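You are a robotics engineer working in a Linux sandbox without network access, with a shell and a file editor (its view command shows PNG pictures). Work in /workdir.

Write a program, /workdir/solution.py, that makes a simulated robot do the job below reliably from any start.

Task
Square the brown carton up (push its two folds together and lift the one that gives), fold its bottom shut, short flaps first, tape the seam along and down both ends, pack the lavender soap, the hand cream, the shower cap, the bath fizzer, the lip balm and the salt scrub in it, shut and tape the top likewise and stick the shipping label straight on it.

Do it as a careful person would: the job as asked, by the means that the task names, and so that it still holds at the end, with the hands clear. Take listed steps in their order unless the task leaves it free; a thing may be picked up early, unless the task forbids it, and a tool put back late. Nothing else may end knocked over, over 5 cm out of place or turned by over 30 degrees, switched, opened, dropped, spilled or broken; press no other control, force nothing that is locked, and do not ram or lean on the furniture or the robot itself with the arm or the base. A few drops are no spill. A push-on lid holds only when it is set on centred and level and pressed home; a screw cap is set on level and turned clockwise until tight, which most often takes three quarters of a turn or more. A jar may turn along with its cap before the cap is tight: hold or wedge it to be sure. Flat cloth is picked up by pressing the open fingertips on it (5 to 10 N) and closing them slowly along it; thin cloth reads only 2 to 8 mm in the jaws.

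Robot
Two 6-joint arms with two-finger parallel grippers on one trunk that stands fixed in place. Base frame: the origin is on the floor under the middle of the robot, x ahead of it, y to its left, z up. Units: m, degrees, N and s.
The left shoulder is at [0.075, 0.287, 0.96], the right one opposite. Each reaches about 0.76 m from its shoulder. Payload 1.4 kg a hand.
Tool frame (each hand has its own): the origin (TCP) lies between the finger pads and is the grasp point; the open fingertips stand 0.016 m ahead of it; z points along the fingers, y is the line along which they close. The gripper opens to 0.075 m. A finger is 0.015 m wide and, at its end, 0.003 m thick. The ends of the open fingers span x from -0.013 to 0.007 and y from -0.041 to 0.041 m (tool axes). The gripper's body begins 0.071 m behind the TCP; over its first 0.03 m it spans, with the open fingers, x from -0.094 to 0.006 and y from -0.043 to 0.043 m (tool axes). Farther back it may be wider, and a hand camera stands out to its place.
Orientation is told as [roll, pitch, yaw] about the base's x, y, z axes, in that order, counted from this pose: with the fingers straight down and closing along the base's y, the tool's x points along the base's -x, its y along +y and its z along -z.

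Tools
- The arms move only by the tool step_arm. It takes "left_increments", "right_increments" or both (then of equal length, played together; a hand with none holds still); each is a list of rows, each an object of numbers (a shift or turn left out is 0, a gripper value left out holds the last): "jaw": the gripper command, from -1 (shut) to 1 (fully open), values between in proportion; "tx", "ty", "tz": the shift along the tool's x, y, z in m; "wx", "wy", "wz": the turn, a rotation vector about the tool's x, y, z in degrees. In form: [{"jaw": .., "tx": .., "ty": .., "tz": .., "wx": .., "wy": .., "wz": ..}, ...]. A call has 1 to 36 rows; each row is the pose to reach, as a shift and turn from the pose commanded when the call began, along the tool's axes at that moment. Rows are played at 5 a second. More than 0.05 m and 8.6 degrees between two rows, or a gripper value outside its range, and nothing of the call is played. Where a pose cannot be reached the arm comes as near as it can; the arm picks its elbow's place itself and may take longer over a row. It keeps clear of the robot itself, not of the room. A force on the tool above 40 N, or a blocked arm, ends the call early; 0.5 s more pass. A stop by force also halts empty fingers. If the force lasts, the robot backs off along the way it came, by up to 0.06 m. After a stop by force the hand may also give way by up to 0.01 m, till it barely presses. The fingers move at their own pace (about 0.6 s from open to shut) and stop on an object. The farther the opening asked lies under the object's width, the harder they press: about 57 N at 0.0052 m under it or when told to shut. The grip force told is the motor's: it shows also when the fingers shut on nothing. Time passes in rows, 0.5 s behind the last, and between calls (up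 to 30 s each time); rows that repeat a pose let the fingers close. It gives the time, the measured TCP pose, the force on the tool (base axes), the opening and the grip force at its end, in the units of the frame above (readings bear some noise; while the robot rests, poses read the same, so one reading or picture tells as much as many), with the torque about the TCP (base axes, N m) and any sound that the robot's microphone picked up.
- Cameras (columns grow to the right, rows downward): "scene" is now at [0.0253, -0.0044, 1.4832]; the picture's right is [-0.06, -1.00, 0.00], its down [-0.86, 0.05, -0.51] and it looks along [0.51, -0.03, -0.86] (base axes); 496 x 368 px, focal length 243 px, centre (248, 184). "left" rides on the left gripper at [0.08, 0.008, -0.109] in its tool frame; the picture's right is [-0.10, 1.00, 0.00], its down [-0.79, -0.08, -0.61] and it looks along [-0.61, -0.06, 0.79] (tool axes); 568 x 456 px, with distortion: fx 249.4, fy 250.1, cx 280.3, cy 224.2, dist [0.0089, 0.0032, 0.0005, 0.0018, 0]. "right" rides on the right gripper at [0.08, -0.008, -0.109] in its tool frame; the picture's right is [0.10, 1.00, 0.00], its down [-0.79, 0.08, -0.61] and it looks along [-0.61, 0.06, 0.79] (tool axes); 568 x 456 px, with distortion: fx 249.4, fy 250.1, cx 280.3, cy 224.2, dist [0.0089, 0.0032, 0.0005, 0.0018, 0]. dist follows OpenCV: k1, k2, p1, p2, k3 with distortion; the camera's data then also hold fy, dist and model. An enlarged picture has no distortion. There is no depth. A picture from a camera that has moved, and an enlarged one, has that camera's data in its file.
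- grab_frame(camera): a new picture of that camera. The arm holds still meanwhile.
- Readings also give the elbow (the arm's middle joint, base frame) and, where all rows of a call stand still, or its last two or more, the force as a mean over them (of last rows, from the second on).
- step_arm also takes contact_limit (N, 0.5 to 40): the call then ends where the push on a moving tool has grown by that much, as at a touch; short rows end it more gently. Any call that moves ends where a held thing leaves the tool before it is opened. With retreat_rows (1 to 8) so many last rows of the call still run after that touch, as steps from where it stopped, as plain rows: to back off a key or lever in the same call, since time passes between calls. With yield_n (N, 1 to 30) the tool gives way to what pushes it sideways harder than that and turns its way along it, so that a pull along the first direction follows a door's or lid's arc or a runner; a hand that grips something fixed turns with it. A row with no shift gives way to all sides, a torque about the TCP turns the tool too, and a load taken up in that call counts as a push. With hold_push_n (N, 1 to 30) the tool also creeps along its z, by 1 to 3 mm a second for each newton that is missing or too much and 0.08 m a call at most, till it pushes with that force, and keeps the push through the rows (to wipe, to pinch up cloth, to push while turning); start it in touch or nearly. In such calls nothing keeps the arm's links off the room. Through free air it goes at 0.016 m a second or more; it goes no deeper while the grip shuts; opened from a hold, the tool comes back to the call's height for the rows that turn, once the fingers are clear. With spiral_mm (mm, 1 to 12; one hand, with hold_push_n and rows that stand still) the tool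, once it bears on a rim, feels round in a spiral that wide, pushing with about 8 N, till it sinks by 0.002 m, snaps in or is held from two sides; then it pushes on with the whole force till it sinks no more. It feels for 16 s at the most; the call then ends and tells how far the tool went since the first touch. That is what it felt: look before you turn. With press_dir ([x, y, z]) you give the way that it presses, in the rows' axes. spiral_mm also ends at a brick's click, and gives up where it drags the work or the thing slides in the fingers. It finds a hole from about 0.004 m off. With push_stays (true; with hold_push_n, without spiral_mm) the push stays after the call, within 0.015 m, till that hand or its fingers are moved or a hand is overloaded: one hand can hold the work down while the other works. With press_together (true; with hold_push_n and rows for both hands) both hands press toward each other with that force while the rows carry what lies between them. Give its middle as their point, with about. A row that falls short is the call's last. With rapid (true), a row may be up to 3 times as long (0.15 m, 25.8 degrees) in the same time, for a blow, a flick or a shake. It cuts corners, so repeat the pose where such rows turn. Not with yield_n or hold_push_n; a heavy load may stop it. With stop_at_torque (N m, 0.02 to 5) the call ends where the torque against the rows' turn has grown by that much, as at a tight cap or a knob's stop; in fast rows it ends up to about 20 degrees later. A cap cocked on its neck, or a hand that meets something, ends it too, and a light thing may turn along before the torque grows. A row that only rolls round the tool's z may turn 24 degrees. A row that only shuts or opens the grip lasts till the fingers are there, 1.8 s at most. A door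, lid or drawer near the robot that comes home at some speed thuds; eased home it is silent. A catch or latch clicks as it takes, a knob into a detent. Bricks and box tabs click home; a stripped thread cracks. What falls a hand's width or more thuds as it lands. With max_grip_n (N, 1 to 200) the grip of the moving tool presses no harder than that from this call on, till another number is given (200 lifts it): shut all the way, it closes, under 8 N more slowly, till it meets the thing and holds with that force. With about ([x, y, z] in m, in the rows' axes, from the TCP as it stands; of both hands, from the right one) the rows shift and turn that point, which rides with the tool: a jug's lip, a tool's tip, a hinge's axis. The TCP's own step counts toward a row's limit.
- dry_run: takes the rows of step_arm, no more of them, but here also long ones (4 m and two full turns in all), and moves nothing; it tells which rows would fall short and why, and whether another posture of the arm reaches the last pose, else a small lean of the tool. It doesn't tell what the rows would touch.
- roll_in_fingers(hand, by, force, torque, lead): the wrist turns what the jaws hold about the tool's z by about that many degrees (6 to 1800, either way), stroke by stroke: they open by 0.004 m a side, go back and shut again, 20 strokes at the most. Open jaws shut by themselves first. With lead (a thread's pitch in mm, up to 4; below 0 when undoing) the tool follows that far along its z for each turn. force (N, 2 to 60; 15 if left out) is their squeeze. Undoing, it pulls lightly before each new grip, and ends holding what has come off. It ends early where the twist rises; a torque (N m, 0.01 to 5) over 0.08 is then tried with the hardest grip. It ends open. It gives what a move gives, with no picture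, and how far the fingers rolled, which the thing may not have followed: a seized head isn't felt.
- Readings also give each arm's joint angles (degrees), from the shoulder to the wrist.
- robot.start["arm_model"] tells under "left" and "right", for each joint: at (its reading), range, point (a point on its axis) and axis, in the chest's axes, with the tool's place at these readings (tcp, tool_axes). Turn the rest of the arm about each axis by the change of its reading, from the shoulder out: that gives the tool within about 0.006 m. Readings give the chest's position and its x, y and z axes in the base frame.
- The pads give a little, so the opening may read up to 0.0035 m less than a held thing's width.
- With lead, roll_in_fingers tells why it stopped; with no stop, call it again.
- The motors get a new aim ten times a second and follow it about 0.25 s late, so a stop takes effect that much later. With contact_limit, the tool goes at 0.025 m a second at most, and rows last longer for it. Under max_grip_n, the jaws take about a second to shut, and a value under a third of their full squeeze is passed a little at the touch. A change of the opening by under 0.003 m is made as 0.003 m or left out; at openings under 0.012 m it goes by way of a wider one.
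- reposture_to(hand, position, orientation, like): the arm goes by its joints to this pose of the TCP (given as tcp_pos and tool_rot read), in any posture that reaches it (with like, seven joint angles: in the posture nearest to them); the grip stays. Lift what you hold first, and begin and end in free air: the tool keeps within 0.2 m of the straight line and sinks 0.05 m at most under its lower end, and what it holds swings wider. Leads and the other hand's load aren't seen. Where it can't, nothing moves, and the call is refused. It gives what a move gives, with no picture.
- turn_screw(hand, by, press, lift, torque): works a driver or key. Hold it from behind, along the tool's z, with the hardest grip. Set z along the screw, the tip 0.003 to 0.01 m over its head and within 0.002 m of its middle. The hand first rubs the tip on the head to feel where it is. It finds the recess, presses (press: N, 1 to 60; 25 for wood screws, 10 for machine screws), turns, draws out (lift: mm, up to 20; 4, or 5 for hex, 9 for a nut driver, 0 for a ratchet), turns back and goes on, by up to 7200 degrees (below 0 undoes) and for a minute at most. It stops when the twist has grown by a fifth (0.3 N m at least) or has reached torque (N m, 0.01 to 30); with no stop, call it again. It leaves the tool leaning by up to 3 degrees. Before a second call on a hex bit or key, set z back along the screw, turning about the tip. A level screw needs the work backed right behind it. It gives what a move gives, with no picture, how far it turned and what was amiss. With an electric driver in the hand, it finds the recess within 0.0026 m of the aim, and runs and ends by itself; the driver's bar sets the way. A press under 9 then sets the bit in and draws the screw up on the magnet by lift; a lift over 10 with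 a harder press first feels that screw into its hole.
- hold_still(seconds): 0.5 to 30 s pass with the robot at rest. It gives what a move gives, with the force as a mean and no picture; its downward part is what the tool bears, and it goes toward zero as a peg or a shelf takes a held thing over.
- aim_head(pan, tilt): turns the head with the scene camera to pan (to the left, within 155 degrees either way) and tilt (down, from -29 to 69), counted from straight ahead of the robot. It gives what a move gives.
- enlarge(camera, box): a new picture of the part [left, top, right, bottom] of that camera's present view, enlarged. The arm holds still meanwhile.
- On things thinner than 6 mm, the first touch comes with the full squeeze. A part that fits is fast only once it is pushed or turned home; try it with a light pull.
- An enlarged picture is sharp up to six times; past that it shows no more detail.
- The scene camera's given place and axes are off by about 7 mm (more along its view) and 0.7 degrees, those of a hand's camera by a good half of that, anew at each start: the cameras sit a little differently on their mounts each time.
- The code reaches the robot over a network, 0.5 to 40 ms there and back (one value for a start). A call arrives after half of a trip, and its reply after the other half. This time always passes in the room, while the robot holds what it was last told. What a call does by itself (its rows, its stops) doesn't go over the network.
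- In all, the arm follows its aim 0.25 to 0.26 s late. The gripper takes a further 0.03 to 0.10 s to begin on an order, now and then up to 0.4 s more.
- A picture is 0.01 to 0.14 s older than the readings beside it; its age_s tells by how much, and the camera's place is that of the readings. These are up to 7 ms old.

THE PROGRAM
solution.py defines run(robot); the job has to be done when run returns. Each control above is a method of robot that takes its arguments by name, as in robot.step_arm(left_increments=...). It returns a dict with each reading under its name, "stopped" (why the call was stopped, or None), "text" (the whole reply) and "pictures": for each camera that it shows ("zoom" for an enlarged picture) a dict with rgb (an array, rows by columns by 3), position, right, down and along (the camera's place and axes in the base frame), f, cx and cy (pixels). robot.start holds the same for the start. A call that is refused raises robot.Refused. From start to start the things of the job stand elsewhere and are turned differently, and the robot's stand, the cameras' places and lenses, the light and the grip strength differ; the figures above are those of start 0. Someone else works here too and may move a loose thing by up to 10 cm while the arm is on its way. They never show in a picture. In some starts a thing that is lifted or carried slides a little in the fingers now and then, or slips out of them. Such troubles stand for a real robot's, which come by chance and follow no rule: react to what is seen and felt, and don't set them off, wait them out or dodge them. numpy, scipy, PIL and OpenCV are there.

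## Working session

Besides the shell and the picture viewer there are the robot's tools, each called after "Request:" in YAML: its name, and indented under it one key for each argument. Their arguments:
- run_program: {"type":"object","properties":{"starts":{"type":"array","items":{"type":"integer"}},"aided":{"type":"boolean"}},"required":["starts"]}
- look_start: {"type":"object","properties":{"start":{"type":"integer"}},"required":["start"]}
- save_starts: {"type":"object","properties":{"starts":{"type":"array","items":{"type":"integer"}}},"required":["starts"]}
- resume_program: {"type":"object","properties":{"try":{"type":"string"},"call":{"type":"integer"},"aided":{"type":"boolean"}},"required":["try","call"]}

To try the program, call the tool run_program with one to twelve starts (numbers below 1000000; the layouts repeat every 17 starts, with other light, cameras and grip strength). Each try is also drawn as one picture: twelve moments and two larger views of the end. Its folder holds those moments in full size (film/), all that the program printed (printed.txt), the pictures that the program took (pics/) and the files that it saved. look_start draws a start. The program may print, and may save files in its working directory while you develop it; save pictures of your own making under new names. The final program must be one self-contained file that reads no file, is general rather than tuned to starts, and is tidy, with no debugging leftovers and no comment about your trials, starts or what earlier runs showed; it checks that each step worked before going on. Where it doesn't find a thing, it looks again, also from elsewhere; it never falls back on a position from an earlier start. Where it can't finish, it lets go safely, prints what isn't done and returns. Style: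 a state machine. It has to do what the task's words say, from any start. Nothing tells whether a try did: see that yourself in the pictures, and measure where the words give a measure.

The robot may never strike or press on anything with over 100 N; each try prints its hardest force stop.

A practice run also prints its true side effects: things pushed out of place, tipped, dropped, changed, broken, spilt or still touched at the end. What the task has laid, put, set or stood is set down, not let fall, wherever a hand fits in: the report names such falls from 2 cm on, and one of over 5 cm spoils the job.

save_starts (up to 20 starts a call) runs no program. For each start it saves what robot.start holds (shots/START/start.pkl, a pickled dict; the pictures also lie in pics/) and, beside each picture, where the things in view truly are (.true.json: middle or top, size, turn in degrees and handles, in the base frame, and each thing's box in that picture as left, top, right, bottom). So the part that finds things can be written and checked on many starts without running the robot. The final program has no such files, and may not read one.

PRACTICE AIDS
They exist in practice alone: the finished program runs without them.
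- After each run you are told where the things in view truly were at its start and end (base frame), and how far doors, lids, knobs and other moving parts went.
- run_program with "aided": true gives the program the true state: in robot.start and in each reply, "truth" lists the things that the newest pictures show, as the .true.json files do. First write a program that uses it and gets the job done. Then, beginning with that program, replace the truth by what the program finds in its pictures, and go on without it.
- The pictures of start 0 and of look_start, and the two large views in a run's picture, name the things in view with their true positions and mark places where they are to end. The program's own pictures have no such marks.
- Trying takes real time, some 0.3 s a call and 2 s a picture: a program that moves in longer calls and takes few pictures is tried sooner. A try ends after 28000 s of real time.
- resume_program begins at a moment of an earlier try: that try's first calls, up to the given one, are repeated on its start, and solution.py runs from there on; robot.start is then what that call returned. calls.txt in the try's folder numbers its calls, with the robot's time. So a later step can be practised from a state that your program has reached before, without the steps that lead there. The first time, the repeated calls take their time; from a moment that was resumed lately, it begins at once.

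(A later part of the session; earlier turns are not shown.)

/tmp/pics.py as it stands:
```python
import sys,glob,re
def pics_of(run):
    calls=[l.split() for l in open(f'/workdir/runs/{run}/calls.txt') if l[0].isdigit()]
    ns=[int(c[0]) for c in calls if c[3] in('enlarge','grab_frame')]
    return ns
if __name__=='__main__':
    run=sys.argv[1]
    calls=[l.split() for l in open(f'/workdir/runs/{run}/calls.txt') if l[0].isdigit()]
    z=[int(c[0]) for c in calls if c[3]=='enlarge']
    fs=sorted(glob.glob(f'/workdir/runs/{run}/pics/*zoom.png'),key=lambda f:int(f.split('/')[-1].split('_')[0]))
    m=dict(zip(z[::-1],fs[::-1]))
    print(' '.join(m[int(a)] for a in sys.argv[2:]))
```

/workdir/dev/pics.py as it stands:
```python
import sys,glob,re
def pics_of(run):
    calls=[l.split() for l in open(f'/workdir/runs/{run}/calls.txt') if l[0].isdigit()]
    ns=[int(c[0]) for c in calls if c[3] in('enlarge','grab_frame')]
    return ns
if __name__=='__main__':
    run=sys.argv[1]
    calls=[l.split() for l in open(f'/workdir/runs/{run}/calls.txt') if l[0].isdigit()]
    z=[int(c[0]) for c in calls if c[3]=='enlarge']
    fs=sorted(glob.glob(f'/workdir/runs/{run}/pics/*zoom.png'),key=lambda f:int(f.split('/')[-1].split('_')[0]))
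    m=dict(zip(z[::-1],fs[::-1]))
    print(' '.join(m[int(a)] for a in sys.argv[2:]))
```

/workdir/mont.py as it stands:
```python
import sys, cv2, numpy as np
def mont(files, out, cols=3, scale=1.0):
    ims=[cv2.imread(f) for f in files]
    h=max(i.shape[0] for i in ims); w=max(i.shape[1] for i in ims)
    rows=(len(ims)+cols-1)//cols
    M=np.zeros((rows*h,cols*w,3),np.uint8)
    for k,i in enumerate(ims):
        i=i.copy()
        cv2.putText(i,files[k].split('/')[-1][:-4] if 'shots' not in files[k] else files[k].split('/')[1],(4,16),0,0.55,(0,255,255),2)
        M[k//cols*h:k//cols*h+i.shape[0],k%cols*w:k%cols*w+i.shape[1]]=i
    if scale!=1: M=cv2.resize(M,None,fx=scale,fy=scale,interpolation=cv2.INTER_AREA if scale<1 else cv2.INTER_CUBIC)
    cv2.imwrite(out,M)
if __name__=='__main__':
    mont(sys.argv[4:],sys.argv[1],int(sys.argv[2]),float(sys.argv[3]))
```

```bash
cd /workdir; python3 dev/pics.py 089_start22 156 162 184 284 299 303; ls runs/089_start22/film; grep -h -A1 "choose plan_edge right" runs/08[2-49]_*/log.txt | grep choose; grep -h "^\[[0-9]*\] 24 " runs/08[2-49]_*/log.txt | cut -c1-150
```

```text
/workdir/runs/089_start22/pics/180_zoom.png /workdir/runs/089_start22/pics/187_zoom.png /workdir/runs/089_start22/pics/211_zoom.png /workdir/runs/089_start22/pics/320_zoom.png /workdir/runs/089_start22/pics/336_zoom.png /workdir/runs/089_start22/pics/340_zoom.png
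00_0s.png
01_23s.png
02_56s.png
03_85s.png
04_107s.png
05_136s.png
06_181s.png
07_233s.png
08_288s.png
09_360s.png
10_478s.png
11_576s.png
   choose plan_edge right 68 room 9 clear 15 apart 13
   choose plan_edge right 418 room 10 clear 15 apart 23
   choose plan_edge right 433 room 14 clear 13 apart 26
   choose plan_edge right 426 room 8 clear 13 apart 20
   choose plan_edge right 426 room 14 clear 13 apart 20
   choose plan_edge right 426 room 8 clear 13 apart 20
   choose plan_edge right 433 room 14 clear 13 apart 26
   choose plan_edge right 418 room 10 clear 15 apart 23
   choose plan_edge right 235 room 11 clear 17 apart 23
   choose plan_edge right 433 room 13 clear 13 apart 26
   choose plan_edge right 433 room 14 clear 13 apart 26
   choose plan_edge right 426 room 9 clear 13 apart 20
   choose plan_edge right 433 room 14 clear 13 apart 26
[303] 24 l [ 62  15 172] e[ 4 -7  4] 2d F[ 0  3 -3] w0 | r [ 60   2 245] e[-2  6 -5] 2d F[ -3  -5 -11] w0
[324] 24 l [  7  13 253] e[-2 -2  5] 3d F[  2   0 -13] w0 | r [-299 -227  246] e[1 3 2] 0d F[-1  1 -1] w0
[842] 24 l [60 21 99] e[ 2 -1  4] 1d F[ 0 -1 -5] w0 | r [ 89   4 186] e[-3  8  9] 4d F[ -2  -4 -18] w0
[867] 24 l [  2  18 184] e[-3 -3 11] 3d F[  1  -1 -17] w0 | r [-295 -215  243] e[-2  3 -1] 1d F[-2  1 -1] w0
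[298] 24 l [ 61  17 173] e[ 3 -5  5] 2d F[-1  1 -4] w0 | r [ 83   2 242] e[-3  4 -9] 2d F[  0  -5 -10] w0
[321] 24 l [  9   9 259] e[-3 -3 10] 3d F[ -1   1 -16] w0 | r [-279 -257  243] e[ 2  1 -1] 0d F[ 0  1 -1] w0
[266] 24 l [ 61  17 173] e[ 3 -5  5] 2d F[-1 -2 -4] w0 | r [ 87   2 247] e[-2  5 -3] 2d F[  2  -5 -11] w0
[287] 24 l [ 11   7 254] e[-1 -5  5] 3d F[  1   1 -12] w0 | r [-307 -265  245] e[3 1 1] 1d F[-2  0  1] w0
[810] 24 l [59 20 98] e[ 1 -2  3] 1d F[-1  1 -3] w0 | r [ 85   7 186] e[-4 10  9] 5d F[ -1  -5 -17] w0
[831] 24 l [  4  13 185] e[-2 -4 10] 4d F[ -1  -1 -18] w0 | r [-325 -243  245] e[ 3 -1  1] 0d F[1 0 0] w0
[860] 24 l [ 17  34 135] e[ 11  17 -39] 11d F[ 2 -4 -2] w0 | r [-657 -358  246] e[2 0 2] 1d F[-1 -1  1] w0
[285] 24 l [ 61  18 173] e[ 3 -4  5] 2d F[ 0  1 -4] w0 | r [ 87   3 240] e[ -3   6 -10] 2d F[ -3  -4 -10] w0
[306] 24 l [  7  11 257] e[-2 -4  9] 3d F[  2   0 -16] w0 | r [-299 -226  240] e[ 0 -2 -4] 0d F[-1  1  0] w0
[727] 24 l [60 21 98] e[ 2 -1  4] 1d F[ 0  0 -4] w0 | r [ 82   2 185] e[-4  4  8] 3d F[ -1  -2 -16] w0
[752] 24 l [  3  17 181] e[-1 -3  8] 2d F[ -1   0 -16] w0 | r [-292 -216  247] e[1 0 3] 0d F[-1  0  1] w0
[271] 24 l [ 60  16 173] e[ 2 -6  5] 3d F[-1  2 -2] w0 | r [ 89   3 247] e[-4  6 -3] 2d F[ -2  -5 -12] w0
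[294] 24 l [  6  15 246] e[-1 -2 -1] 2d F[  2   2 -11] w0 | r [-271 -238  243] e[ 0  3 -1] 1d F[-1  0  0] w0
[958] 24 l [60 19 97] e[ 2 -3  2] 1d F[ 0 -1 -4] w0 | r [ 78   2 183] e[-3  7  6] 3d F[ -3  -2 -15] w0
[980] 24 l [  2  16 183] e[-3 -4 10] 3d F[ -1  -3 -17] w0 | r [-290 -211  245] e[1 0 1] 1d F[-1  0  0] w0
[305] 24 l [ 61  17 172] e[ 3 -5  4] 2d F[-2  2 -4] w0 | r [ 85   1 241] e[-1  3 -9] 1d F[  1  -5 -10] w0
[326] 24 l [  8  11 260] e[-2 -4 12] 4d F[  0   1 -17] w0 | r [-279 -299  242] e[-3  2 -2] 0d F[0 1 0] w0
[747] 24 l [60 20 99] e[ 2 -2  4] 1d F[ 0  0 -5] w0 | r [ 82   7 180] e[-4  9  3] 4d F[  1  -5 -15] w0
[769] 24 l [  8   9 184] e[-1 -5 10] 3d F[  0   0 -17] w0 | r [-317 -284  244] e[ 1 -4  0] 0d F[-1  1  0] w0
[293] 24 l [ 60  25 173] e[2 3 5] 2d F[ 0 -2 -4] w0 | r [ 84 -30 185] e[ -6 -27 -65] 14d F[ 3  3 -1] w0
[319] 24 l [ -4  22 260] e[-6 -1 13] 4d F[ -2  -4 -22] w0 | r [-327 -241  245] e[3 0 1] 0d F[-1  0  0] w0
[351] 24 l [ -3  23 260] e[-6  0 13] 4d F[ -3  -6 -24] w0 | r [-606 -311  243] e[ 3  0 -1] 1d F[ 1 -1  0] w0
[416] 24 l [  3  14 261] e[-6  0 13] 4d F[  0  -6 -20] w0 | r [-303 -218  246] e[ 2 -4  2] 0d F[ 0 -1  0] w0
[254] 24 l [ 60  18 173] e[ 2 -4  5] 2d F[-1  1 -4] w0 | r [ 82   4 244] e[-4  6 -6] 2d F[ -2  -4 -12] w0
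[278] 24 l [  6  12 255] e[-3 -3  7] 3d F[  2   0 -14] w0 | r [-264 -249  242] e[ 2  0 -2] 0d F[-1  1 -1] w0
```

```bash
cd /workdir; cut -c1-170 runs/089_start23/log.txt | sed -n '/== stand/,$p' | grep -v "see \(lav\|hand\|salt\|shower\|bath\|lip\|leaf\|tray\|label\)" | head -150
```

```text
== stand call 141 t 162 cpu 25
   choose stand_up right 97 room 16 clear 46 apart 60
   stand (-0.02, 20, 50, -1)
      [143] see carton: 418 35 -4 77 6 -11 0 -2 r0.75 n208 | true 417 30 -4 80 0 0 -0 0
[148] pinched r [325 -12 929] e[ 9 -2  6] 3d F[0 1 0] w3
      [149] snap 421 80 -7 56 0 -37 -0 1
[155] stood r [434 -55 983] e[5 3 7] 2d F[ -2  -1 -13] w2
      [156] snap 440 28 31 64 0 1 -0 2
   choose off_flap right 5 room 17 clear 60 apart 60
      [161] see carton: 442 29 31 64 0 1 2 -7 r0.67 n537 (277) (-1) | true 439 30 31 64 nan 1 -0 -6
== ready_gun call 161 t 187 cpu 27
   move gun 518 415 -4 -> 518 415 -55 2 1.22
      [163] see tape gun: 516 416 -4 r0.76 n156 | true 517 416 -4
[166] gun l [382 398 749] e[-1  0 -1] 0d F[-2  0 -2] w22
      [174] see tape gun: 515 412 -55 r0.74 n180 | true 514 414 -55
== near_flap call 174 t 205 cpu 29
   trace right 2.0 35/51 43/28 45/22 46/18 47/17 48/14 49/11 50/8 50/19 49/15 46/15 54/12 58/10 46/10
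   choose pinch left 11 room 24 clear 60 apart 1
   pinch (np.float64(-0.085), -25, -90)
   choose off_flap left 4 room 15 clear 60 apart 60
      [176] see carton: 443 29 31 64 0 1 2 -7 r0.69 n507 | true 439 30 31 64 0 1 -0 -6
[179] pinch l [508 151 966] e[0 2 0] 1d F[ 3 -1  0] w3
      [185] see carton: 391 8 34 72 0 1 -1 -7 r0.67 n459 (241) (124) | true 388 8 34 73 0 -0 nan -6
   trace right 3.3 29/28 23/15 24/17 25/19 26/17 28/14 28/13 29/9 30/18 37/16 47/14 53/16 41/11 44/9
   check  right room [29. 24. 26. 27. 29. 30. 31. 32.] apart [60 60 60 58 50 41 32 23]
[191] 13 l [ 83  76 227] e[ 2 -1  0] 0d F[-1 -2 -2] w3 | r [-102   41  227] e[ 1  3 -1] 1d F[ 7  0 -1] w32
      [194] snap 406 15 34 88 0 -1 39 -6
[195] 45 l [ 83  75 227] e[ 2 -1  0] 0d F[-2  0 -3] w3 | r [-75  38 211] e[-1  0 -4] 1d F[ 5  1 -4] w32
[197] 60 l [ 83  74 227] e[ 2 -2  0] 1d F[-5  3 -7] w3 | r [-60  34 210] e[ 3 -4  6] 2d F[ 0 -2 -3] w0
[198] 75 l [ 83  75 227] e[ 2 -2  0] 1d F[-2  1  0] w3 | r [-52  28 197] e[ 4 -1  6] 2d F[ 2  0 -3] w0
[200] 105 l [ 82  77 227] e[0 1 0] 1d F[-2  1 -5] w3 | r [-57   6 161] e[-1  2 -1] 1d F[ 1  1 -3] w0
[202] 131 l [ 82  79 227] e[1 2 0] 1d F[-2  3 -8] w3 | r [-64   0 139] e[2 0 0] 0d F[-4 -1 -3] w0
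      [203] snap 399 15 33 87 0 -0 127 -7
   choose off_flap left 5 room 18 clear 60 apart 60
      [210] see carton: 401 14 33 84 1 0 62 -7 r0.74 n507 (300) (276) | true 397 14 33 85 0 -0 66 -7
== far_flap call 210 t 253 cpu 36
   trace left 1.0 16/28 18/15 19/16 20/19 21/22 23/25 25/28 28/27 31/17 37/16 28/13 19/21 21/14 32/13
   choose pinch right 114 room 37 clear 60 apart 42
   pinch (np.float64(-0.05500000000000001), 25, 90)
   choose off_flap right 6 room 30 clear 60 apart 60
      [212] see carton: 401 13 33 84 1 0 63 -7 r0.72 n486 | true 397 14 33 85 0 -0 66 -7
[215] pinch r [388 -84 966] e[-1  0  0] 1d F[ 2  1 -1] w3
   trace left 0.5 19/28 20/15 21/16 22/19 24/22 25/25 27/28 30/32 33/17 39/20 30/21 30/18 33/14 33/13
   check  left room [19. 20. 21. 22. 24. 25. 27. 30.] apart [60 51 46 44 42 42 42 42]
[224] 13 l [103 -38 227] e[ 1  0 -1] 0d F[-5  3 -2] w0 | r [-57 -76 225] e[-1  0 -2] 0d F[ 2  0 -5] w3
      [227] snap 387 8 32 93 31 -0 66 0
[228] 45 l [ 74 -39 217] e[ 0 -1  2] 0d F[-4  3 -4] w0 | r [-58 -76 225] e[-2  0 -2] 0d F[-4  0 -7] w3
[229] 60 l [ 63 -41 206] e[ 0 -3  2] 1d F[-4  2 -4] w0 | r [-58 -76 225] e[-3 -1 -2] 0d F[-3  0 -5] w3
[230] 75 l [ 58 -36 194] e[ 2 -7  4] 2d F[-4  4 -4] w0 | r [-59 -73 225] e[-3  2 -2] 1d F[ 0  0 -3] w3
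[232] 105 l [ 55  -7 164] e[-2 -3  2] 1d F[ 0  1 -4] w0 | r [-59 -71 224] e[-3  4 -2] 2d F[ 1  0 -4] w3
[234] 131 l [ 66   2 141] e[0 2 2] 1d F[ 3 -2 -2] w0 | r [-58 -72 224] e[-3  4 -2] 1d F[ 0 -3 -3] w3
      [235] snap 389 17 34 87 130 -0 66 -1
   choose off_flap right 6 room 31 clear 60 apart 60
      [242] see carton: 404 14 31 87 67 -1 63 -6 r0.71 n484 (272) (240) | true 400 14 31 87 66 -1 66 -6
== right_flap call 242 t 292 cpu 42
   choose plan_edge right 433 room 14 clear 13 apart 26
      [245] see carton: 404 14 31 87 67 -1 63 -6 r0.76 n250 | true 400 14 31 87 66 -1 66 -6
[248] bar l [ 59  21 172] e[ 1 -1  4] 1d F[-1  1 -4] w0 | r [ 86 -43 290] e[ 1 -1 -1] 1d F[2 0 1] w0
      [249] snap 401 15 31 88 99 -1 107 -6
[254] 24 l [ 60  18 173] e[ 2 -4  5] 2d F[-1  1 -4] w0 | r [ 82   4 244] e[-4  6 -6] 2d F[ -2  -4 -12] w0
   choose leave left 2 room 17 clear -2 apart 30
[259] 52 l [ 73 326 244] e[0 1 0] 1d F[0 1 0] w0 | r [ 83  27 222] e[-2  0 -6] 1d F[ 0  0 -4] w0
      [260] snap 401 13 30 88 87 -1 89 65
[263] 86 l [ 73 326 244] e[0 1 0] 0d F[0 0 0] w0 | r [ 96  44 194] e[10  1 19] 5d F[  5   1 -16] w0
      [264] snap 405 23 30 88 89 -1 90 82
      [268] see carton: 404 20 30 87 83 -0 86 40 r0.74 n444 (261) (231) | true 401 20 30 87 83 -1 88 40
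== left_flap call 268 t 335 cpu 47
   choose plan_edge left 374 room 25 clear 20 apart 60
      [270] see carton: 404 20 30 87 83 -0 85 40 r0.73 n420 | true 401 20 30 87 83 -1 88 40
[278] 24 l [  6  12 255] e[-3 -3  7] 3d F[  2   0 -14] w0 | r [-264 -249  242] e[ 2  0 -2] 0d F[-1  1 -1] w0
[281] 52 l [  7 -14 224] e[-2  1 -1] 0d F[ 3 -3 -4] w0 | r [-264 -250  242] e[ 2  0 -2] 0d F[0 1 0] w0
      [282] snap 401 27 30 90 88 59 87 32
[285] 86 l [ 12 -33 183] e[ 2 -2  7] 2d F[  1  -2 -16] w0 | r [-264 -250  242] e[ 2  0 -2] 0d F[-1  1  0] w0
      [286] snap 408 21 31 89 90 90 90 32
      [290] see carton: 408 21 32 87 89 48 86 32 r0.74 n416 (247) (228) | true 404 20 31 89 88 46 87 32
== tape call 290 t 363 cpu 52
   choose shut_long right 29 room 31 clear 19 apart 31
   trace left 0.0 25/35 25/34 25/31 25/28 25/25 25/21 25/17
      [292] see carton: 406 21 31 88 89 48 86 32 r0.78 n174 | true 404 20 31 89 88 46 87 32
[296] shut l [-48  18 187] e[ 2 -3  5] 1d F[-1 -1 -7] w0 | r [-273 -243  242] e[ 2  0 -2] 0d F[0 0 1] w0
      [297] snap 409 4 38 88 90 90 90 32
[302] shut l [-48  19 187] e[ 2 -2  5] 1d F[ 1  0 -8] w0 | r [ 54   4 185] e[ 0  3 -1] 1d F[ -1   0 -19] w66
      [303] snap 408 5 38 88 90 90 90 90
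   choose back_off left 9 room 21 clear 21 apart 45
      [308] see carton: 413 5 38 88 90 90 89 90 r0.78 n280 | true 408 5 38 88 90 90 90 90
      [310] see tape gun: 514 413 -55 r0.86 n175 | true 514 414 -55
[317] gun l [446 461 749] e[-2  0 -1] 0d F[1 0 0] w22
   seat 0 0.1 rate [ 0.79 59.  ]
   choose bring_gun left 0 room 31 clear 60 apart 60
   seat 0 -0.1 rate [ 0.85 59.  ]
   slip [0 0 1]
[325] ('hover', (np.float64(-0.1435), 0.1345, 0)) l [-142    1  135] e[1 1 0] 0d F[ 0 -1 -1] w22 | r [ 58  12 186] e[-2  2  0] 1d F[ -1   0 -18] w66
   call 326 | heard: rip
[326] [-0.126  0.134  0.   ] l [-126    0  134] e[ 0  0 -1] 1d F[4 4 0] w22 | r [ 58  12 186] e[-2  2  0] 1d F[  0   0 -19] w66
[327] [-0.126  0.134  0.   ] l [-128    0  134] e[-2  0  0] 1d F[ 7  1 -2] w22 | r [ 58  12 186] e[-2  2  0] 1d F[  1   1 -20] w66
[328] [-0.126  0.134  0.   ] l [-128    0  134] e[-3  0 -1] 1d F[ 4  0 -1] w22 | r [ 58  12 186] e[-2  2  0] 1d F[  0   0 -18] w66
      [329] snap 409 5 38 88 90 90 nan 90
   call 330 | heard: rip
[330] [-0.126  0.146  0.   ] l [-129   -3  147] e[ 0 -3  1] 2d F[ 4 -1  3] w22 | r [ 58  12 186] e[-2  2  0] 1d F[  0   0 -19] w66
[331] [-0.126  0.158  0.   ] l [-127   -2  160] e[ 1 -2  2] 1d F[6 0 2] w22 | r [ 58  12 186] e[-2  2  0] 1d F[  0   0 -19] w66
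   call 332 | heard: rip
[332] [-0.126  0.17   0.   ] l [-124   -4  172] e[ 3 -4  2] 1d F[3 1 1] w22 | r [ 58  12 186] e[-2  2  0] 1d F[  1  -1 -18] w66
[337] ('hover', (-0.092, 0.1915, 0)) l [-93  -3 195] e[ 0 -3  3] 1d F[ 0 -2 -2] w22 | r [ 58  12 186] e[-2  2  0] 1d F[  0  -1 -19] w66
   call 338 | heard: rip
[338] [-0.09  0.19  0.  ] l [-93  -4 196] e[-1 -4  5] 2d F[ 1 -1 -7] w22 | r [ 58  12 186] e[-2  2  0] 1d F[  1   0 -20] w66
[339] [-0.09  0.19  0.  ] l [-93  -3 197] e[-1 -3  6] 1d F[ 1  1 -5] w22 | r [ 58  12 186] e[-2  2  0] 1d F[  1   0 -19] w66
[340] [-0.09  0.19  0.  ] l [-94  -1 197] e[-2 -1  6] 1d F[ 0  1 -6] w22 | r [ 58  12 186] e[-2  2  0] 1d F[  0   1 -18] w66
   call 341 | heard: rip
[341] [-0.076  0.192  0.   ] l [-87  -1 197] e[-9 -1 -1] 2d F[  2   1 -10] w22 | r [ 58  12 186] e[-2  2  0] 1d F[  0   0 -20] w66
      [342] snap 411 5 39 88 90 90 90 90
   choose holding_pose right 2790 room 45 clear 10 apart 60
   call 348 | heard: rip
[348] [-0.062  0.192  0.   ] l [-58   1 196] e[ 6  1 -1] 1d F[ 2  0 -9] w22 | r [ 11 -56 183] e[ 1  2 -1] 1d F[  1   1 -21] w0
[349] [-0.042  0.192  7.317] l [-37   2 197] e[ 7  2 -1] 2d F[  1   0 -11] w22 | r [ 11 -56 183] e[ 1  2 -1] 1d F[  0  -1 -21] w0
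   call 350 | heard: rip
[350] [-0.022  0.192 14.634] l [-22   1 196] e[ 2  1 -2] 0d F[ 1 -1 -9] w22 | r [ 11 -56 183] e[ 1  2 -1] 1d F[  0  -1 -22] w0
   call 351 | heard: rip
[351] [-0.002  0.192 21.951] l [ -6   2 195] e[-2  2 -3] 0d F[ 2 -1 -8] w22 | r [ 11 -56 183] e[ 1  2 -1] 1d F[  1  -1 -22] w0
   call 352 | heard: rip
[352] [ 0.018  0.192 29.268] l [ 13  -1 194] e[-3 -1 -3] 1d F[  2  -2 -11] w22 | r [ 11 -56 183] e[ 1  2 -1] 1d F[ -1   0 -21] w0
   call 353 | heard: rip
[353] [ 0.038  0.192 37.385] l [ 38   0 194] e[ 2  0 -4] 0d F[ 2 -2 -8] w22 | r [ 10 -56 183] e[ 0  2 -1] 1d F[  0  -1 -22] w0
   call 354 | heard: rip
[354] [ 0.058  0.192 45.59 ] l [ 55   2 194] e[-1  2 -4] 1d F[ 4 -1 -9] w22 | r [ 10 -56 183] e[ 0  2 -1] 1d F[  0   1 -22] w0
   call 355 | heard: rip
[355] [ 0.078  0.192 53.795] l [ 75   1 194] e[-1  1 -4] 0d F[ 5 -2 -8] w22 | r [ 10 -56 183] e[ 0  2 -1] 1d F[  1   0 -22] w0
   call 356 | heard: rip
[356] [ 0.098  0.192 62.   ] l [ 94   1 193] e[-3  1 -5] 1d F[  5  -3 -11] w22 | r [ 10 -56 183] e[ 0  2 -1] 1d F[ -1   0 -21] w0
   call 357 | heard: rip
[357] [ 0.106  0.192 62.   ] l [108   0 191] e[ 4  0 -7] 1d F[ 3 -1 -2] w22 | r [ 10 -56 183] e[ 0  2 -1] 1d F[  0   1 -22] w0
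[358] ('hover', (np.float64(0.1295), 0.15999999999999998, 62)) l [127  -1 168] e[-1 -1  1] 1d F[-1  0 -1] w22 | r [ 10 -56 183] e[ 0  2 -1] 1d F[  0   0 -22] w0
   call 359 | heard: rip
[359] [ 0.126  0.16  62.   ] l [126  -2 164] e[ 3 -2 -2] 1d F[-1 -1  0] w22 | r [ 11 -56 183] e[ 1  2 -1] 1d F[ -1   0 -22] w0
[360] [ 0.126  0.16  62.   ] l [121   0 169] e[-3  0  3] 2d F[-3 -2  0] w22 | r [ 11 -56 183] e[ 1  2 -1] 1d F[  0  -1 -22] w0
[361] [ 0.126  0.16  62.   ] l [109   6 172] e[-14   6   6] 4d F[-9  2  1] w22 | r [ 11 -56 183] e[ 1  2 -1] 1d F[  0  -1 -22] w0
   call 362 | heard: rip
[362] [ 0.126  0.151 62.   ] l [108   1 157] e[-2  1  0] 3d F[-9  0  0] w22 | r [ 11 -56 183] e[ 1  2 -1] 1d F[ -1   0 -22] w0
[363] [ 0.126  0.143 62.   ] l [108  -1 153] e[-2 -1  4] 1d F[-3 -1 -3] w22 | r [ 11 -56 183] e[ 1  2 -1] 1d F[  0   0 -22] w0
[364] [ 0.126  0.143 62.   ] l [108  -2 150] e[-1 -2  1] 1d F[-5 -2 -3] w22 | r [ 11 -56 183] e[ 1  2 -1] 1d F[  1   0 -22] w0
      [365] snap 395 -5 43 88 90 90 90 90
[366] [ 0.126  0.143 50.   ] l [108  -2 149] e[-2 -2  0] 1d F[-11   2   2] w22 | r [ 11 -56 183] e[ 1  2 -1] 1d F[  0   0 -22] w0
   call 367 | heard: snap
[367] [ 0.128  0.143 42.   ] l [108   1 150] e[-4  1  1] 1d F[-8  2  1] w22 | r [ 11 -56 183] e[ 1  2 -1] 1d F[  1   0 -23] w0
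[368] ('hover', (np.float64(0.1655), 0.22599999999999998, 35)) l [148   0 231] e[-1  0 -2] 0d F[0 0 0] w22 | r [ 11 -56 183] e[ 1  2 -1] 1d F[  1   0 -22] w0
   whole True
      [379] see carton: 399 -6 43 87 90 90 90 90 r0.62 n331 | true 395 -5 43 88 nan 90 90 90
   choose look_from left 2431 room 25 clear 24 apart 60
   tape [0.55 0.53 0.5  0.5  0.48 0.46 0.46 0.44 0.44 0.44 0.44 0.46] [1.03 1.04 1.01 1.02 1.03 1.03 1.01 1.02 1.03 1.02 1.03 1.04]
   tape [0.63 0.6  0.59] [1.2  1.27 1.27]
   tape [0.36 0.33 0.36] [1.2  1.2  1.23]
```

```bash
cd /workdir; cut -c1-170 runs/089_start23/log.txt | sed -n '/== tip_over/,$p' | grep -v "see \(lav\|hand\|salt\|shower\|bath\|lip\|leaf\|tray\|label\)" | head -50; P=runs/089_start22/pics; python3 mont.py pics/m.png 3 0.85 $P/180_zoom.png $P/187_zoom.png $P/211_zoom.png $P/320_zoom.png $P/336_zoom.png $P/340_zoom.png
```

```text
== tip_over call 382 t 489 cpu 56
   clasp left 450 -20 11 0 0.4 7 10
   clasp right 450 -20 11 0 -0.71 -3 13
TROUBLE tip_over a pose is out of reach of the right arm
[383]  l [299  35 865] e[ 0  1 -2] 1d F[-2  2  2] w50 | r [ 301 -328  984] e[1 2 0] 0d F[-1  0  0] w0
   choose back_off left 17 room 9 clear 11 apart 60
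      [388] see carton: 399 -6 43 87 90 90 90 90 r0.61 n330 | true 396 -4 43 90 nan nan nan nan
      [399] see tape gun: 510 413 -56 r0.84 n275 
== tip_over call 399 t 508 cpu 64
   clasp left 450 -20 11 0 0.4 7 10
   clasp right 450 -20 11 0 -0.68 -2 13
TROUBLE tip_over a pose is out of reach of the right arm
[400]  l [298  36 866] e[-1  1 -1] 1d F[ 0 -1  1] w50 | r [ 101 -621  984] e[ 1 -1  0] 0d F[ 0 -1  0] w0
   choose back_off left 17 room 8 clear 12 apart 60
      [405] see carton: 399 -6 43 87 90 90 90 90 r0.62 n331 | true 396 -4 43 90 nan nan nan nan
      [415] see tape gun: 510 412 -56 r0.85 n275 
== tip_over call 415 t 527 cpu 69
   clasp left 450 -20 11 0 0.4 7 10
   clasp right 450 -20 11 0 -0.68 -2 13
TROUBLE tip_over a pose is out of reach of the right arm
[416]  l [299  35 864] e[ 0  1 -3] 1d F[0 2 2] w50 | r [ 101 -621  984] e[ 1 -1  0] 0d F[0 0 0] w0
   choose back_off left 17 room 9 clear 13 apart 60
      [421] see carton: 399 -6 43 87 90 90 90 90 r0.63 n330 | true 396 -4 43 90 nan nan nan nan
      [431] see tape gun: 510 412 -56 r0.84 n275 
```

View /workdir/pics/m.png

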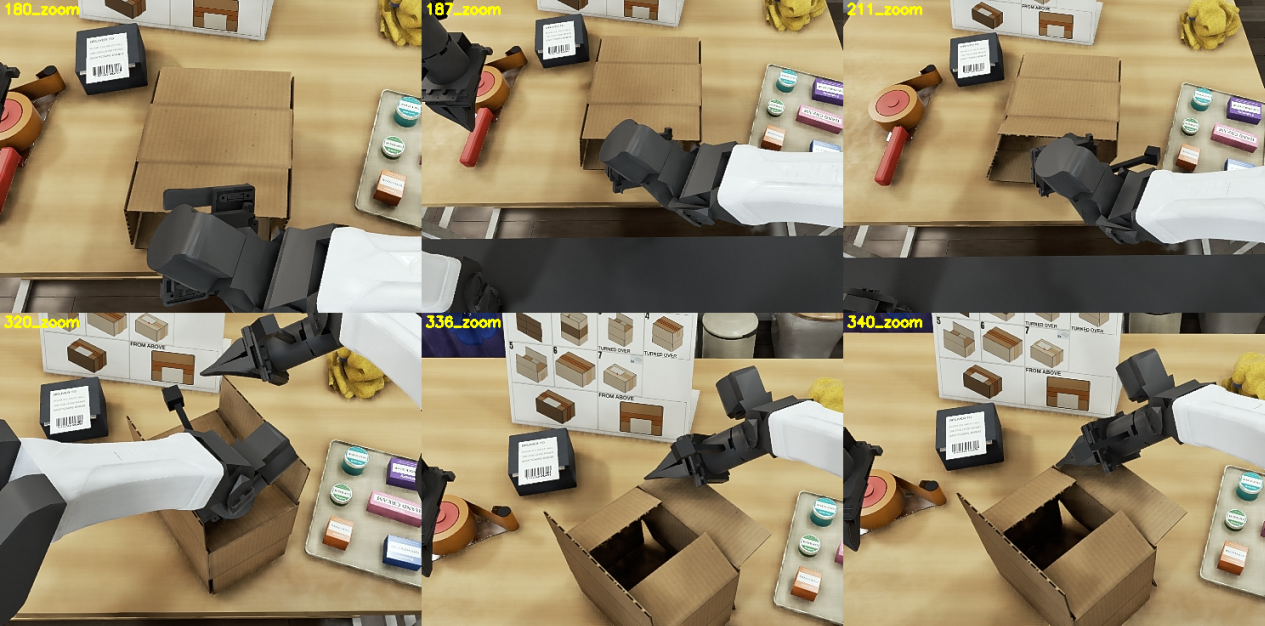

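```bash
cd /workdir; F='see \(lav\|hand\|salt\|shower\|bath\|lip\|leaf\|tray\|label\)'; grep -n "^==\|TROUBLE" runs/089_start17/log.txt | cut -c1-120 | tr '\n' ';'; echo; cut -c1-170 runs/089_start17/log.txt | sed -n '/== tape/,/== set_upright/p' | grep -v "$F" | grep -v "heard: rip" | head -130
```

```text
1:== calibrate call 2 t 1 cpu 0;5:== survey call 45 t 60 cpu 8;29:== lay_out call 68 t 60 cpu 21;37:== lay_out call 81 t 101 cpu 22;45:== lay_out call 94 t 115 cpu 24;47:== square call 94 t 115 cpu 24;71:== overbend call 132 t 150 cpu 25;80:== stand call 154 t 176 cpu 26;90:== ready_gun call 174 t 201 cpu 29;95:== near_flap call 187 t 219 cpu 30;115:== far_flap call 223 t 267 cpu 38;134:== right_flap call 255 t 306 cpu 43;146:== left_flap call 285 t 351 cpu 48;155:== tape call 306 t 378 cpu 52;170:TROUBLE tape something has slipped from the left hand;187:== tape call 357 t 434 cpu 63;215:TROUBLE tape an arm is in the way of the other;233:== bring_back call 429 t 536 cpu 74;243:== tape call 446 t 567 cpu 78;324:== tip_over call 543 t 700 cpu 83;341:TROUBLE tip_over the carton has moved;358:== tip_over call 581 t 755 cpu 97;389:== set_upright call 621 t 828 cpu 106;399:== pack call 639 t 851 cpu 109;413:== pack call 666 t 884 cpu 112;427:== pack call 691 t 914 cpu 115;441:== pack call 716 t 945 cpu 118;455:== pack call 740 t 975 cpu 121;469:== pack call 768 t 1008 cpu 125;484:== near_flap call 802 t 1050 cpu 129;504:== far_flap call 837 t 1091 cpu 136;518:TROUBLE far_flap the flap is caught;526:== far_flap call 868 t 1132 cpu 143;554:TROUBLE far_flap the flap is caught;562:== far_flap call 911 t 1187 cpu 150;581:== right_flap call 942 t 1230 cpu 155;593:== left_flap call 972 t 1273 cpu 159;602:== tape call 992 t 1298 cpu 162;676:== peel call 1085 t 1425 cpu 168;688:==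 label call 1101 t 1442 cpu 170;694:== rub call 1114 t 1454 cpu 170;708:== tidy call 1147 t 1496 cpu 176;
== tape call 306 t 378 cpu 52
   choose shut_long right 29 room 31 clear 19 apart 32
   trace left 0.0 55/38 56/36 56/33 56/29 56/26 56/22 55/18
      [308] see carton: 419 14 30 88 89 48 83 36 r0.70 n237 | true 417 14 30 89 87 45 86 36
[315] shut l [-48  19 186] e[ 2 -2  4] 1d F[ 0  0 -7] w0 | r [-273 -236  244] e[0 4 0] 1d F[-1  1  0] w0
      [316] snap 424 7 31 89 90 90 90 36
[321] shut l [-49  20 186] e[ 1 -1  4] 1d F[-1  0 -8] w0 | r [ 54   5 186] e[0 5 0] 2d F[  0   1 -19] w66
      [322] snap 421 12 31 89 90 90 90 90
   choose back_off left 6 room 55 clear 18 apart 49
      [327] see carton: 425 12 31 87 90 90 89 90 r0.75 n288 | true 421 12 31 89 90 90 90 90
      [329] see tape gun: 532 493 -55 r0.87 n146 | true 533 493 -54
[336] gun l [466 539 752] e[1 0 2] 0d F[-3 -2 -2] w22
   seat 0 -1.5 rate [ 0.79 56.  ]
   choose bring_gun left 0 room 27 clear 60 apart 60
   call 339 | stopped in row 1 (left hand): the held thing left the tool; the commanded pose is now the measured one
TROUBLE tape something has slipped from the left hand
[339]  l [474 532 799] e[0 0 0] 0d F[1 0 0] w0 | r [470  56 946] e[ 5 15 20] 6d F[ 0  0 -5] w66
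   choose back_off left 1 room 22 clear 20 apart 60
   choose back_off right 0 room 40 clear 32 apart 60
      [346] see carton: 426 11 32 87 90 55 87 53 r0.74 n384 | true 424 12 32 90 nan nan nan nan
      [356] see tape gun: 522 487 -54 r0.85 n275 (194) (65) 
      [357] see tape gun: 522 487 -54 r0.85 n276 
== tape call 357 t 434 cpu 63
   choose shut_long right 28 room 34 clear 17 apart 35
   trace left 0.0 53/40 53/37 53/33 53/29 53/26 52/21 52/17
      [359] see carton: 426 12 32 87 90 55 87 53 r0.73 n214 | true 423 11 32 89 88 53 88 53
[366] shut l [-49  19 187] e[ 1 -2  5] 1d F[ 0  0 -8] w0 | r [-551 -367  108] e[  61   -6 -136] 17d F[ 0 -1  0] w66
      [367] snap 431 3 33 89 90 90 90 53
[375] shut l [-49  19 187] e[ 1 -2  5] 1d F[ 0  0 -9] w0 | r [ 61  12 198] e[ 7 11 12] 4d F[ -6  -3 -13] w66
      [376] snap 432 -14 28 88 90 90 90 81
   choose back_off left 11 room 53 clear 22 apart 46
      [381] see carton: 434 -16 28 86 90 88 90 90 r0.74 n286 | true 432 -15 28 87 90 90 90 85
      [383] see tape gun: 523 489 -53 r0.84 n173 | true 524 489 -54
[386] gun l [455 534 750] e[-1  0  0] 0d F[ 0  0 -2] w22
   seat 0 -0.5 rate [ 0.81 56.  ]
   choose bring_gun left 0 room 28 clear 60 apart 60
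   seat 0 -0.6 rate [ 0.85 56.  ]
   slip [0 0 0]
[394] ('hover', (np.float64(-0.1435), 0.1245, 0)) l [-145    2  123] e[-1  2 -1] 1d F[ 0  1 -3] w22 | r [ 55  40 196] e[-4  6 10] 3d F[  0  -2 -15] w66
[395] [-0.126  0.124  0.   ] l [-128    1  125] e[-3  1  1] 1d F[ 3 -3  0] w22 | r [ 55  39 196] e[-4  6 10] 3d F[  0  -1 -15] w66
[396] [-0.126  0.124  0.   ] l [-129    0  126] e[-4  0  1] 1d F[ 6 -2  1] w22 | r [ 55  39 196] e[-4  6 10] 3d F[  0  -2 -15] w66
[397] [-0.126  0.124  0.   ] l [-125   -2  127] e[ 0 -2  2] 1d F[ 3  0 -1] w22 | r [ 55  39 196] e[-4  6 10] 3d F[  0  -2 -14] w66
      [398] snap 437 -18 30 87 90 90 90 84
[399] [-0.126  0.136  0.   ] l [-122   -4  141] e[ 4 -4  5] 1d F[5 2 3] w22 | r [ 55  39 196] e[-4  6 10] 3d F[  0  -1 -15] w66
[400] [-0.126  0.147  0.   ] l [-115   -2  152] e[10 -2  5] 2d F[6 0 2] w22 | r [ 55  39 196] e[-4  6 10] 3d F[  0  -1 -14] w66
[401] [-0.126  0.158  0.   ] l [-115    0  157] e[11  0 -1] 1d F[ 7 -1  3] w22 | r [ 55  39 196] e[-4  6 10] 3d F[  1  -2 -15] w66
[402] [-0.126  0.17   0.   ] l [-114   -2  175] e[ 1 -2  5] 1d F[ 4 -1  2] w22 | r [ 55  39 196] e[-4  6 10] 3d F[  0  -2 -15] w66
   call 405 | left hand out of reach, approached as far as the arm can: row 1 (row 1: the arm would meet the other arm; short by 0.007 m and 1.0 degrees)
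TROUBLE tape an arm is in the way of the other
[405]  l [367 -59 941] e[ 5 -5 10] 2d F[ 0  0 -3] w22 | r [465  44 936] e[-6  3 10] 3d F[  1   0 -15] w66
   choose back_off left 5 room 46 clear 18 apart 32
   call 407 | heard: snap
   choose back_off right 2 room 32 clear 19 apart 60
      [418] see carton: 454 -16 29 87 90 58 85 54 r0.75 n390 | true 456 -14 29 90 nan nan nan nan
      [429] see tape gun: 520 487 -53 r0.85 n276 
== bring_back call 429 t 536 cpu 74
   choose pinch right 261 room 42 clear 60 apart 60
   pinch (np.float64(0.0049999999999999906), -30, -90)
   choose off_flap right 6 room 33 clear 60 apart 60
      [432] see carton: 456 -16 29 85 90 55 87 54 r0.74 n359 | true 453 -16 29 87 89 53 89 53
[435] pinch r [433  25 963] e[-6 11 19] 5d F[-1  0 -4] w3
[440] dragged r [398  65 992] e[0 0 0] 0d F[-4 -1 -1] w3
      [441] snap 429 40 39 88 88 42 89 53
   choose off_flap right 6 room 33 clear 60 apart 60
      [446] see carton: 435 55 35 86 89 44 87 52 r0.69 n387 (210) (-11) | true 433 55 35 88 88 42 89 nan
== tape call 446 t 567 cpu 78
   choose shut_long right 28 room 24 clear 17 apart 36
   trace left 0.0 45/44 46/40 46/36 46/31 46/26 45/21 44/16
      [448] see carton: 435 55 35 86 89 44 87 52 r0.73 n306 | true 433 55 35 88 88 42 89 52
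[452] shut l [-49  19 186] e[ 1 -2  4] 1d F[ 0  1 -6] w0 | r [-288 -234  199] e[ 44   4 -45] 16d F[-1  0 -1] w35
      [453] snap 440 47 36 87 90 90 90 52
[461] shut l [-51  18 186] e[-1 -3  4] 1d F[-1  2 -7] w0 | r [ 57  11 200] e[ 3 10 14] 3d F[ -3  -3 -12] w66
      [462] snap 441 33 31 87 90 90 90 84
   choose back_off left 3 room 45 clear 21 apart 49
      [467] see carton: 446 30 31 86 90 87 89 90 r0.76 n285 | true 443 30 31 87 90 90 90 87
      [469] see tape gun: 522 488 -53 r0.83 n173 | true 521 489 -53
[472] gun l [453 533 748] e[-1  0 -2] 0d F[ 2  2 -1] w22
   seat 0 0.5 rate [ 0.77 55.  ]
   choose bring_gun left 0 room 23 clear 60 apart 60
   seat 2 -2.1 rate [ 0.77 55.  ]
   slip [2 0 9]
[480] ('hover', (np.float64(-0.1435), 0.11449999999999999, 0)) l [-142    1  114] e[ 1  1 -1] 1d F[ 1 -2  0] w22 | r [ 54  36 199] e[-4  5 13] 2d F[  0  -2 -16] w66
[481] [-0.126  0.114  0.   ] l [-129    0  113] e[-3  0 -1] 1d F[ 4 -1 -1] w22 | r [ 54  36 199] e[-4  5 13] 2d F[  0  -1 -16] w66
[482] [-0.126  0.114  0.   ] l [-130    1  114] e[-5  1 -1] 1d F[ 6  2 -1] w22 | r [ 54  36 199] e[-4  5 13] 2d F[  0  -1 -16] w66
[483] [-0.126  0.114  0.   ] l [-131    0  114] e[-6  0 -1] 1d F[ 4  0 -1] w22 | r [ 54  36 199] e[-4  5 13] 2d F[ -1  -2 -16] w66
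      [484] snap 444 30 31 87 90 90 90 87
[485] [-0.126  0.125  0.   ] l [-126   -4  131] e[ 5 -4  6] 2d F[5 0 2] w22 | r [ 54  36 199] e[-4  5 13] 2d F[  1  -1 -15] w66
[486] [-0.126  0.136  0.   ] l [-125   -2  138] e[ 6 -2  2] 1d F[7 0 3] w22 | r [ 54  36 199] e[-4  5 13] 2d F[  0  -1 -16] w66
[487] [-0.126  0.147  0.   ] l [-125    0  148] e[6 0 1] 1d F[ 5 -2  3] w22 | r [ 54  36 199] e[-4  5 13] 2d F[  0  -2 -16] w66
[488] [-0.126  0.158  0.   ] l [-124    0  158] e[7 0 0] 0d F[4 1 2] w22 | r [ 54  36 199] e[-4  5 13] 2d F[  0  -1 -16] w66
[489] [-0.126  0.17   0.   ] l [-122   -4  174] e[ 2 -4  4] 1d F[3 0 1] w22 | r [ 54  36 199] e[-4  5 13] 2d F[  0  -1 -15] w66
[494] ('hover', (-0.092, 0.1915, 0)) l [-88  -4 196] e[ 2 -4  4] 1d F[ 0  0 -1] w22 | r [ 54  35 199] e[-4  4 13] 2d F[  0   0 -16] w66
[495] [-0.09  0.19  0.  ] l [-86  -3 194] e[ 2 -3  4] 1d F[ 1 -2 -6] w22 | r [ 54  35 199] e[-3  4 13] 2d F[ -1   0 -15] w66
[496] [-0.09  0.19  0.  ] l [-87  -4 195] e[ 2 -4  5] 1d F[ 1  0 -6] w22 | r [ 55  35 199] e[-3  4 13] 2d F[  0   0 -17] w66
[497] [-0.09  0.19  0.  ] l [-86  -3 195] e[ 3 -3  5] 1d F[ 0  2 -5] w22 | r [ 54  35 199] e[-3  4 13] 2d F[  0   0 -17] w66
[498] [-0.076  0.192  0.   ] l [-81  -2 195] e[-7 -2 -1] 1d F[  3  -2 -11] w22 | r [ 55  35 199] e[-3  4 13] 2d F[  1   0 -16] w66
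      [499] snap 448 31 34 87 90 90 90 90
   choose holding_pose right 2070 room 34 clear 15 apart 60
[505] [-0.062  0.192  0.   ] l [-56   0 195] e[ 5  0 -1] 1d F[ 2  0 -7] w22 | r [  8 -46 196] e[-2 12 12] 4d F[  0   0 -19] w0
[506] [-0.042  0.192  7.317] l [-35  -1 195] e[ 5 -1 -2] 1d F[ 2 -1 -9] w22 | r [  8 -46 196] e[-2 12 12] 4d F[  1   0 -19] w0
[507] [-0.022  0.192 14.634] l [-21   1 195] e[ 0  1 -2] 1d F[ 4  1 -9] w22 | r [  8 -46 196] e[-2 12 12] 4d F[  2   0 -19] w0
[508] [-0.002  0.192 21.951] l [ -4   2 194] e[-4  2 -2] 1d F[  1   1 -11] w22 | r [  8 -46 196] e[-2 12 12] 4d F[  1   0 -20] w0
[509] [ 0.018  0.192 29.268] l [ 15   3 193] e[-5  3 -3] 1d F[ 4 -1 -9] w22 | r [  7 -46 196] e[-3 12 12] 4d F[  0  -1 -19] w0
[510] [ 0.038  0.192 37.385] l [ 35   3 193] e[-5  3 -3] 1d F[ 4 -2 -8] w22 | r [  8 -46 196] e[-2 12 12] 4d F[  0   0 -20] w0
[511] [ 0.058  0.192 45.59 ] l [ 53   3 193] e[-7  3 -3] 1d F[  5  -3 -11] w22 | r [  7 -46 196] e[-3 12 12] 4d F[  0  -1 -19] w0
[512] [ 0.078  0.192 53.795] l [ 80  -1 193] e[ 1 -1 -4] 1d F[  4  -3 -10] w22 | r [  7 -46 196] e[-3 12 12] 4d F[  1   0 -20] w0
[513] [ 0.098  0.192 62.   ] l [101  -2 193] e[ 1 -2 -3] 1d F[ 5 -2 -9] w22 | r [  7 -46 196] e[-3 12 12] 4d F[  1  -1 -20] w0
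[514] [ 0.106  0.192 62.   ] l [111  -3 190] e[ 3 -3 -6] 1d F[ 5 -2 -3] w22 | r [  7 -46 196] e[-3 12 12] 4d F[  1   0 -19] w0
[515] ('hover', (np.float64(0.1295), 0.15999999999999998, 62)) l [130  -2 166] e[-1 -2  1] 1d F[ 1 -2 -1] w22 | r [  7 -46 196] e[-3 12 12] 4d F[  1   0 -19] w0
[516] [ 0.126  0.16  62.   ] l [131  -4 159] e[ 4 -4 -6] 2d F[-12   3   1] w22 | r [  7 -46 196] e[-3 12 12] 4d F[  0  -1 -20] w0
[517] [ 0.126  0.16  62.   ] l [131  -1 163] e[ 4 -1 -2] 1d F[-4  2  0] w22 | r [  7 -46 196] e[-3 12 12] 4d F[  0   0 -19] w0
[518] [ 0.126  0.16  62.   ] l [131  -2 165] e[ 5 -2  1] 1d F[ 1 -3  1] w22 | r [  7 -46 196] e[-3 12 12] 4d F[  1  -1 -19] w0
[519] [ 0.126  0.148 62.   ] l [129  -1 153] e[-2 -1  0] 1d F[-10   2  -1] w22 | r [  7 -46 196] e[-3 12 12] 4d F[  1   0 -19] w0
[520] [ 0.126  0.135 62.   ] l [128   1 140] e[-3  1  1] 2d F[ 2 -3 -1] w22 | r [  7 -46 196] e[-3 12 12] 4d F[ -1   0 -20] w0
[521] [ 0.126  0.122 62.   ] l [110   8 135] e[-21   8   8] 5d F[-11   1  -2] w22 | r [  7 -46 196] e[-3 12 12] 4d F[  1  -1 -20] w0
[522] [ 0.126  0.122 62.   ] l [109   6 143] e[-22   6  16] 4d F[ 1 -1  2] w22 | r [  7 -46 196] e[-3 12 12] 4d F[  1   0 -20] w0
      [523] snap 430 21 38 87 90 90 90 90
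[524] [ 0.126  0.122 50.   ] l [110  -4 148] e[-22  -4  21] 3d F[-6 -1  1] w22 | r [  7 -46 196] e[-3 12 12] 4d F[  1  -1 -20] w0
[526] ('hover', array([ 0.1285,  0.1225, 50.    ])) l [133   0 126] e[-2  0 -2] 1d F[-4  2  0] w22 | r [  7 -46 196] e[-3 12 12] 4d F[  1  -1 -18] w0
[527] [ 0.128  0.122 42.   ] l [109   8 136] e[-25   8   8] 7d F[-10   2   0] w22 | r [  7 -46 196] e[-3 12 12] 4d F[  0   0 -20] w0
   call 528 | heard: snap
[528] [ 0.13   0.122 38.   ] l [110  -2 140] e[-26  -2  13] 4d F[-7  2  0] w22 | r [  7 -46 196] e[-3 12 12] 4d F[  0   1 -20] w0
[529] ('hover', (np.float64(0.1655), 0.22599999999999998, 35)) l [173  -1 231] e[ 2 -1  1] 1d F[ 6 -3  2] w22 | r [  7 -46 196] e[-3 12 12] 4d F[  0   0 -20] w0
   whole True
      [540] see carton: 432 21 38 86 90 90 90 90 r0.64 n337 | true 430 21 38 87 nan 90 90 90
   choose look_from left 688 room 17 clear 35 apart 60
   tape [0.54 0.52 0.49 0.48 0.47 0.45 0.46 0.46 0.46 0.45 0.45 0.44] [1.05 1.04 1.01 1.03 1.03 1.04 1.04 1.04 1.05 1.04 1.04 1.06]
   tape [0.51 0.51 0.5 ] [1.12 1.2  1.18]
   tape [0.41 0.41 0.42] [1.11 1.1  1.11]
== tip_over call 543 t 700 cpu 83
```

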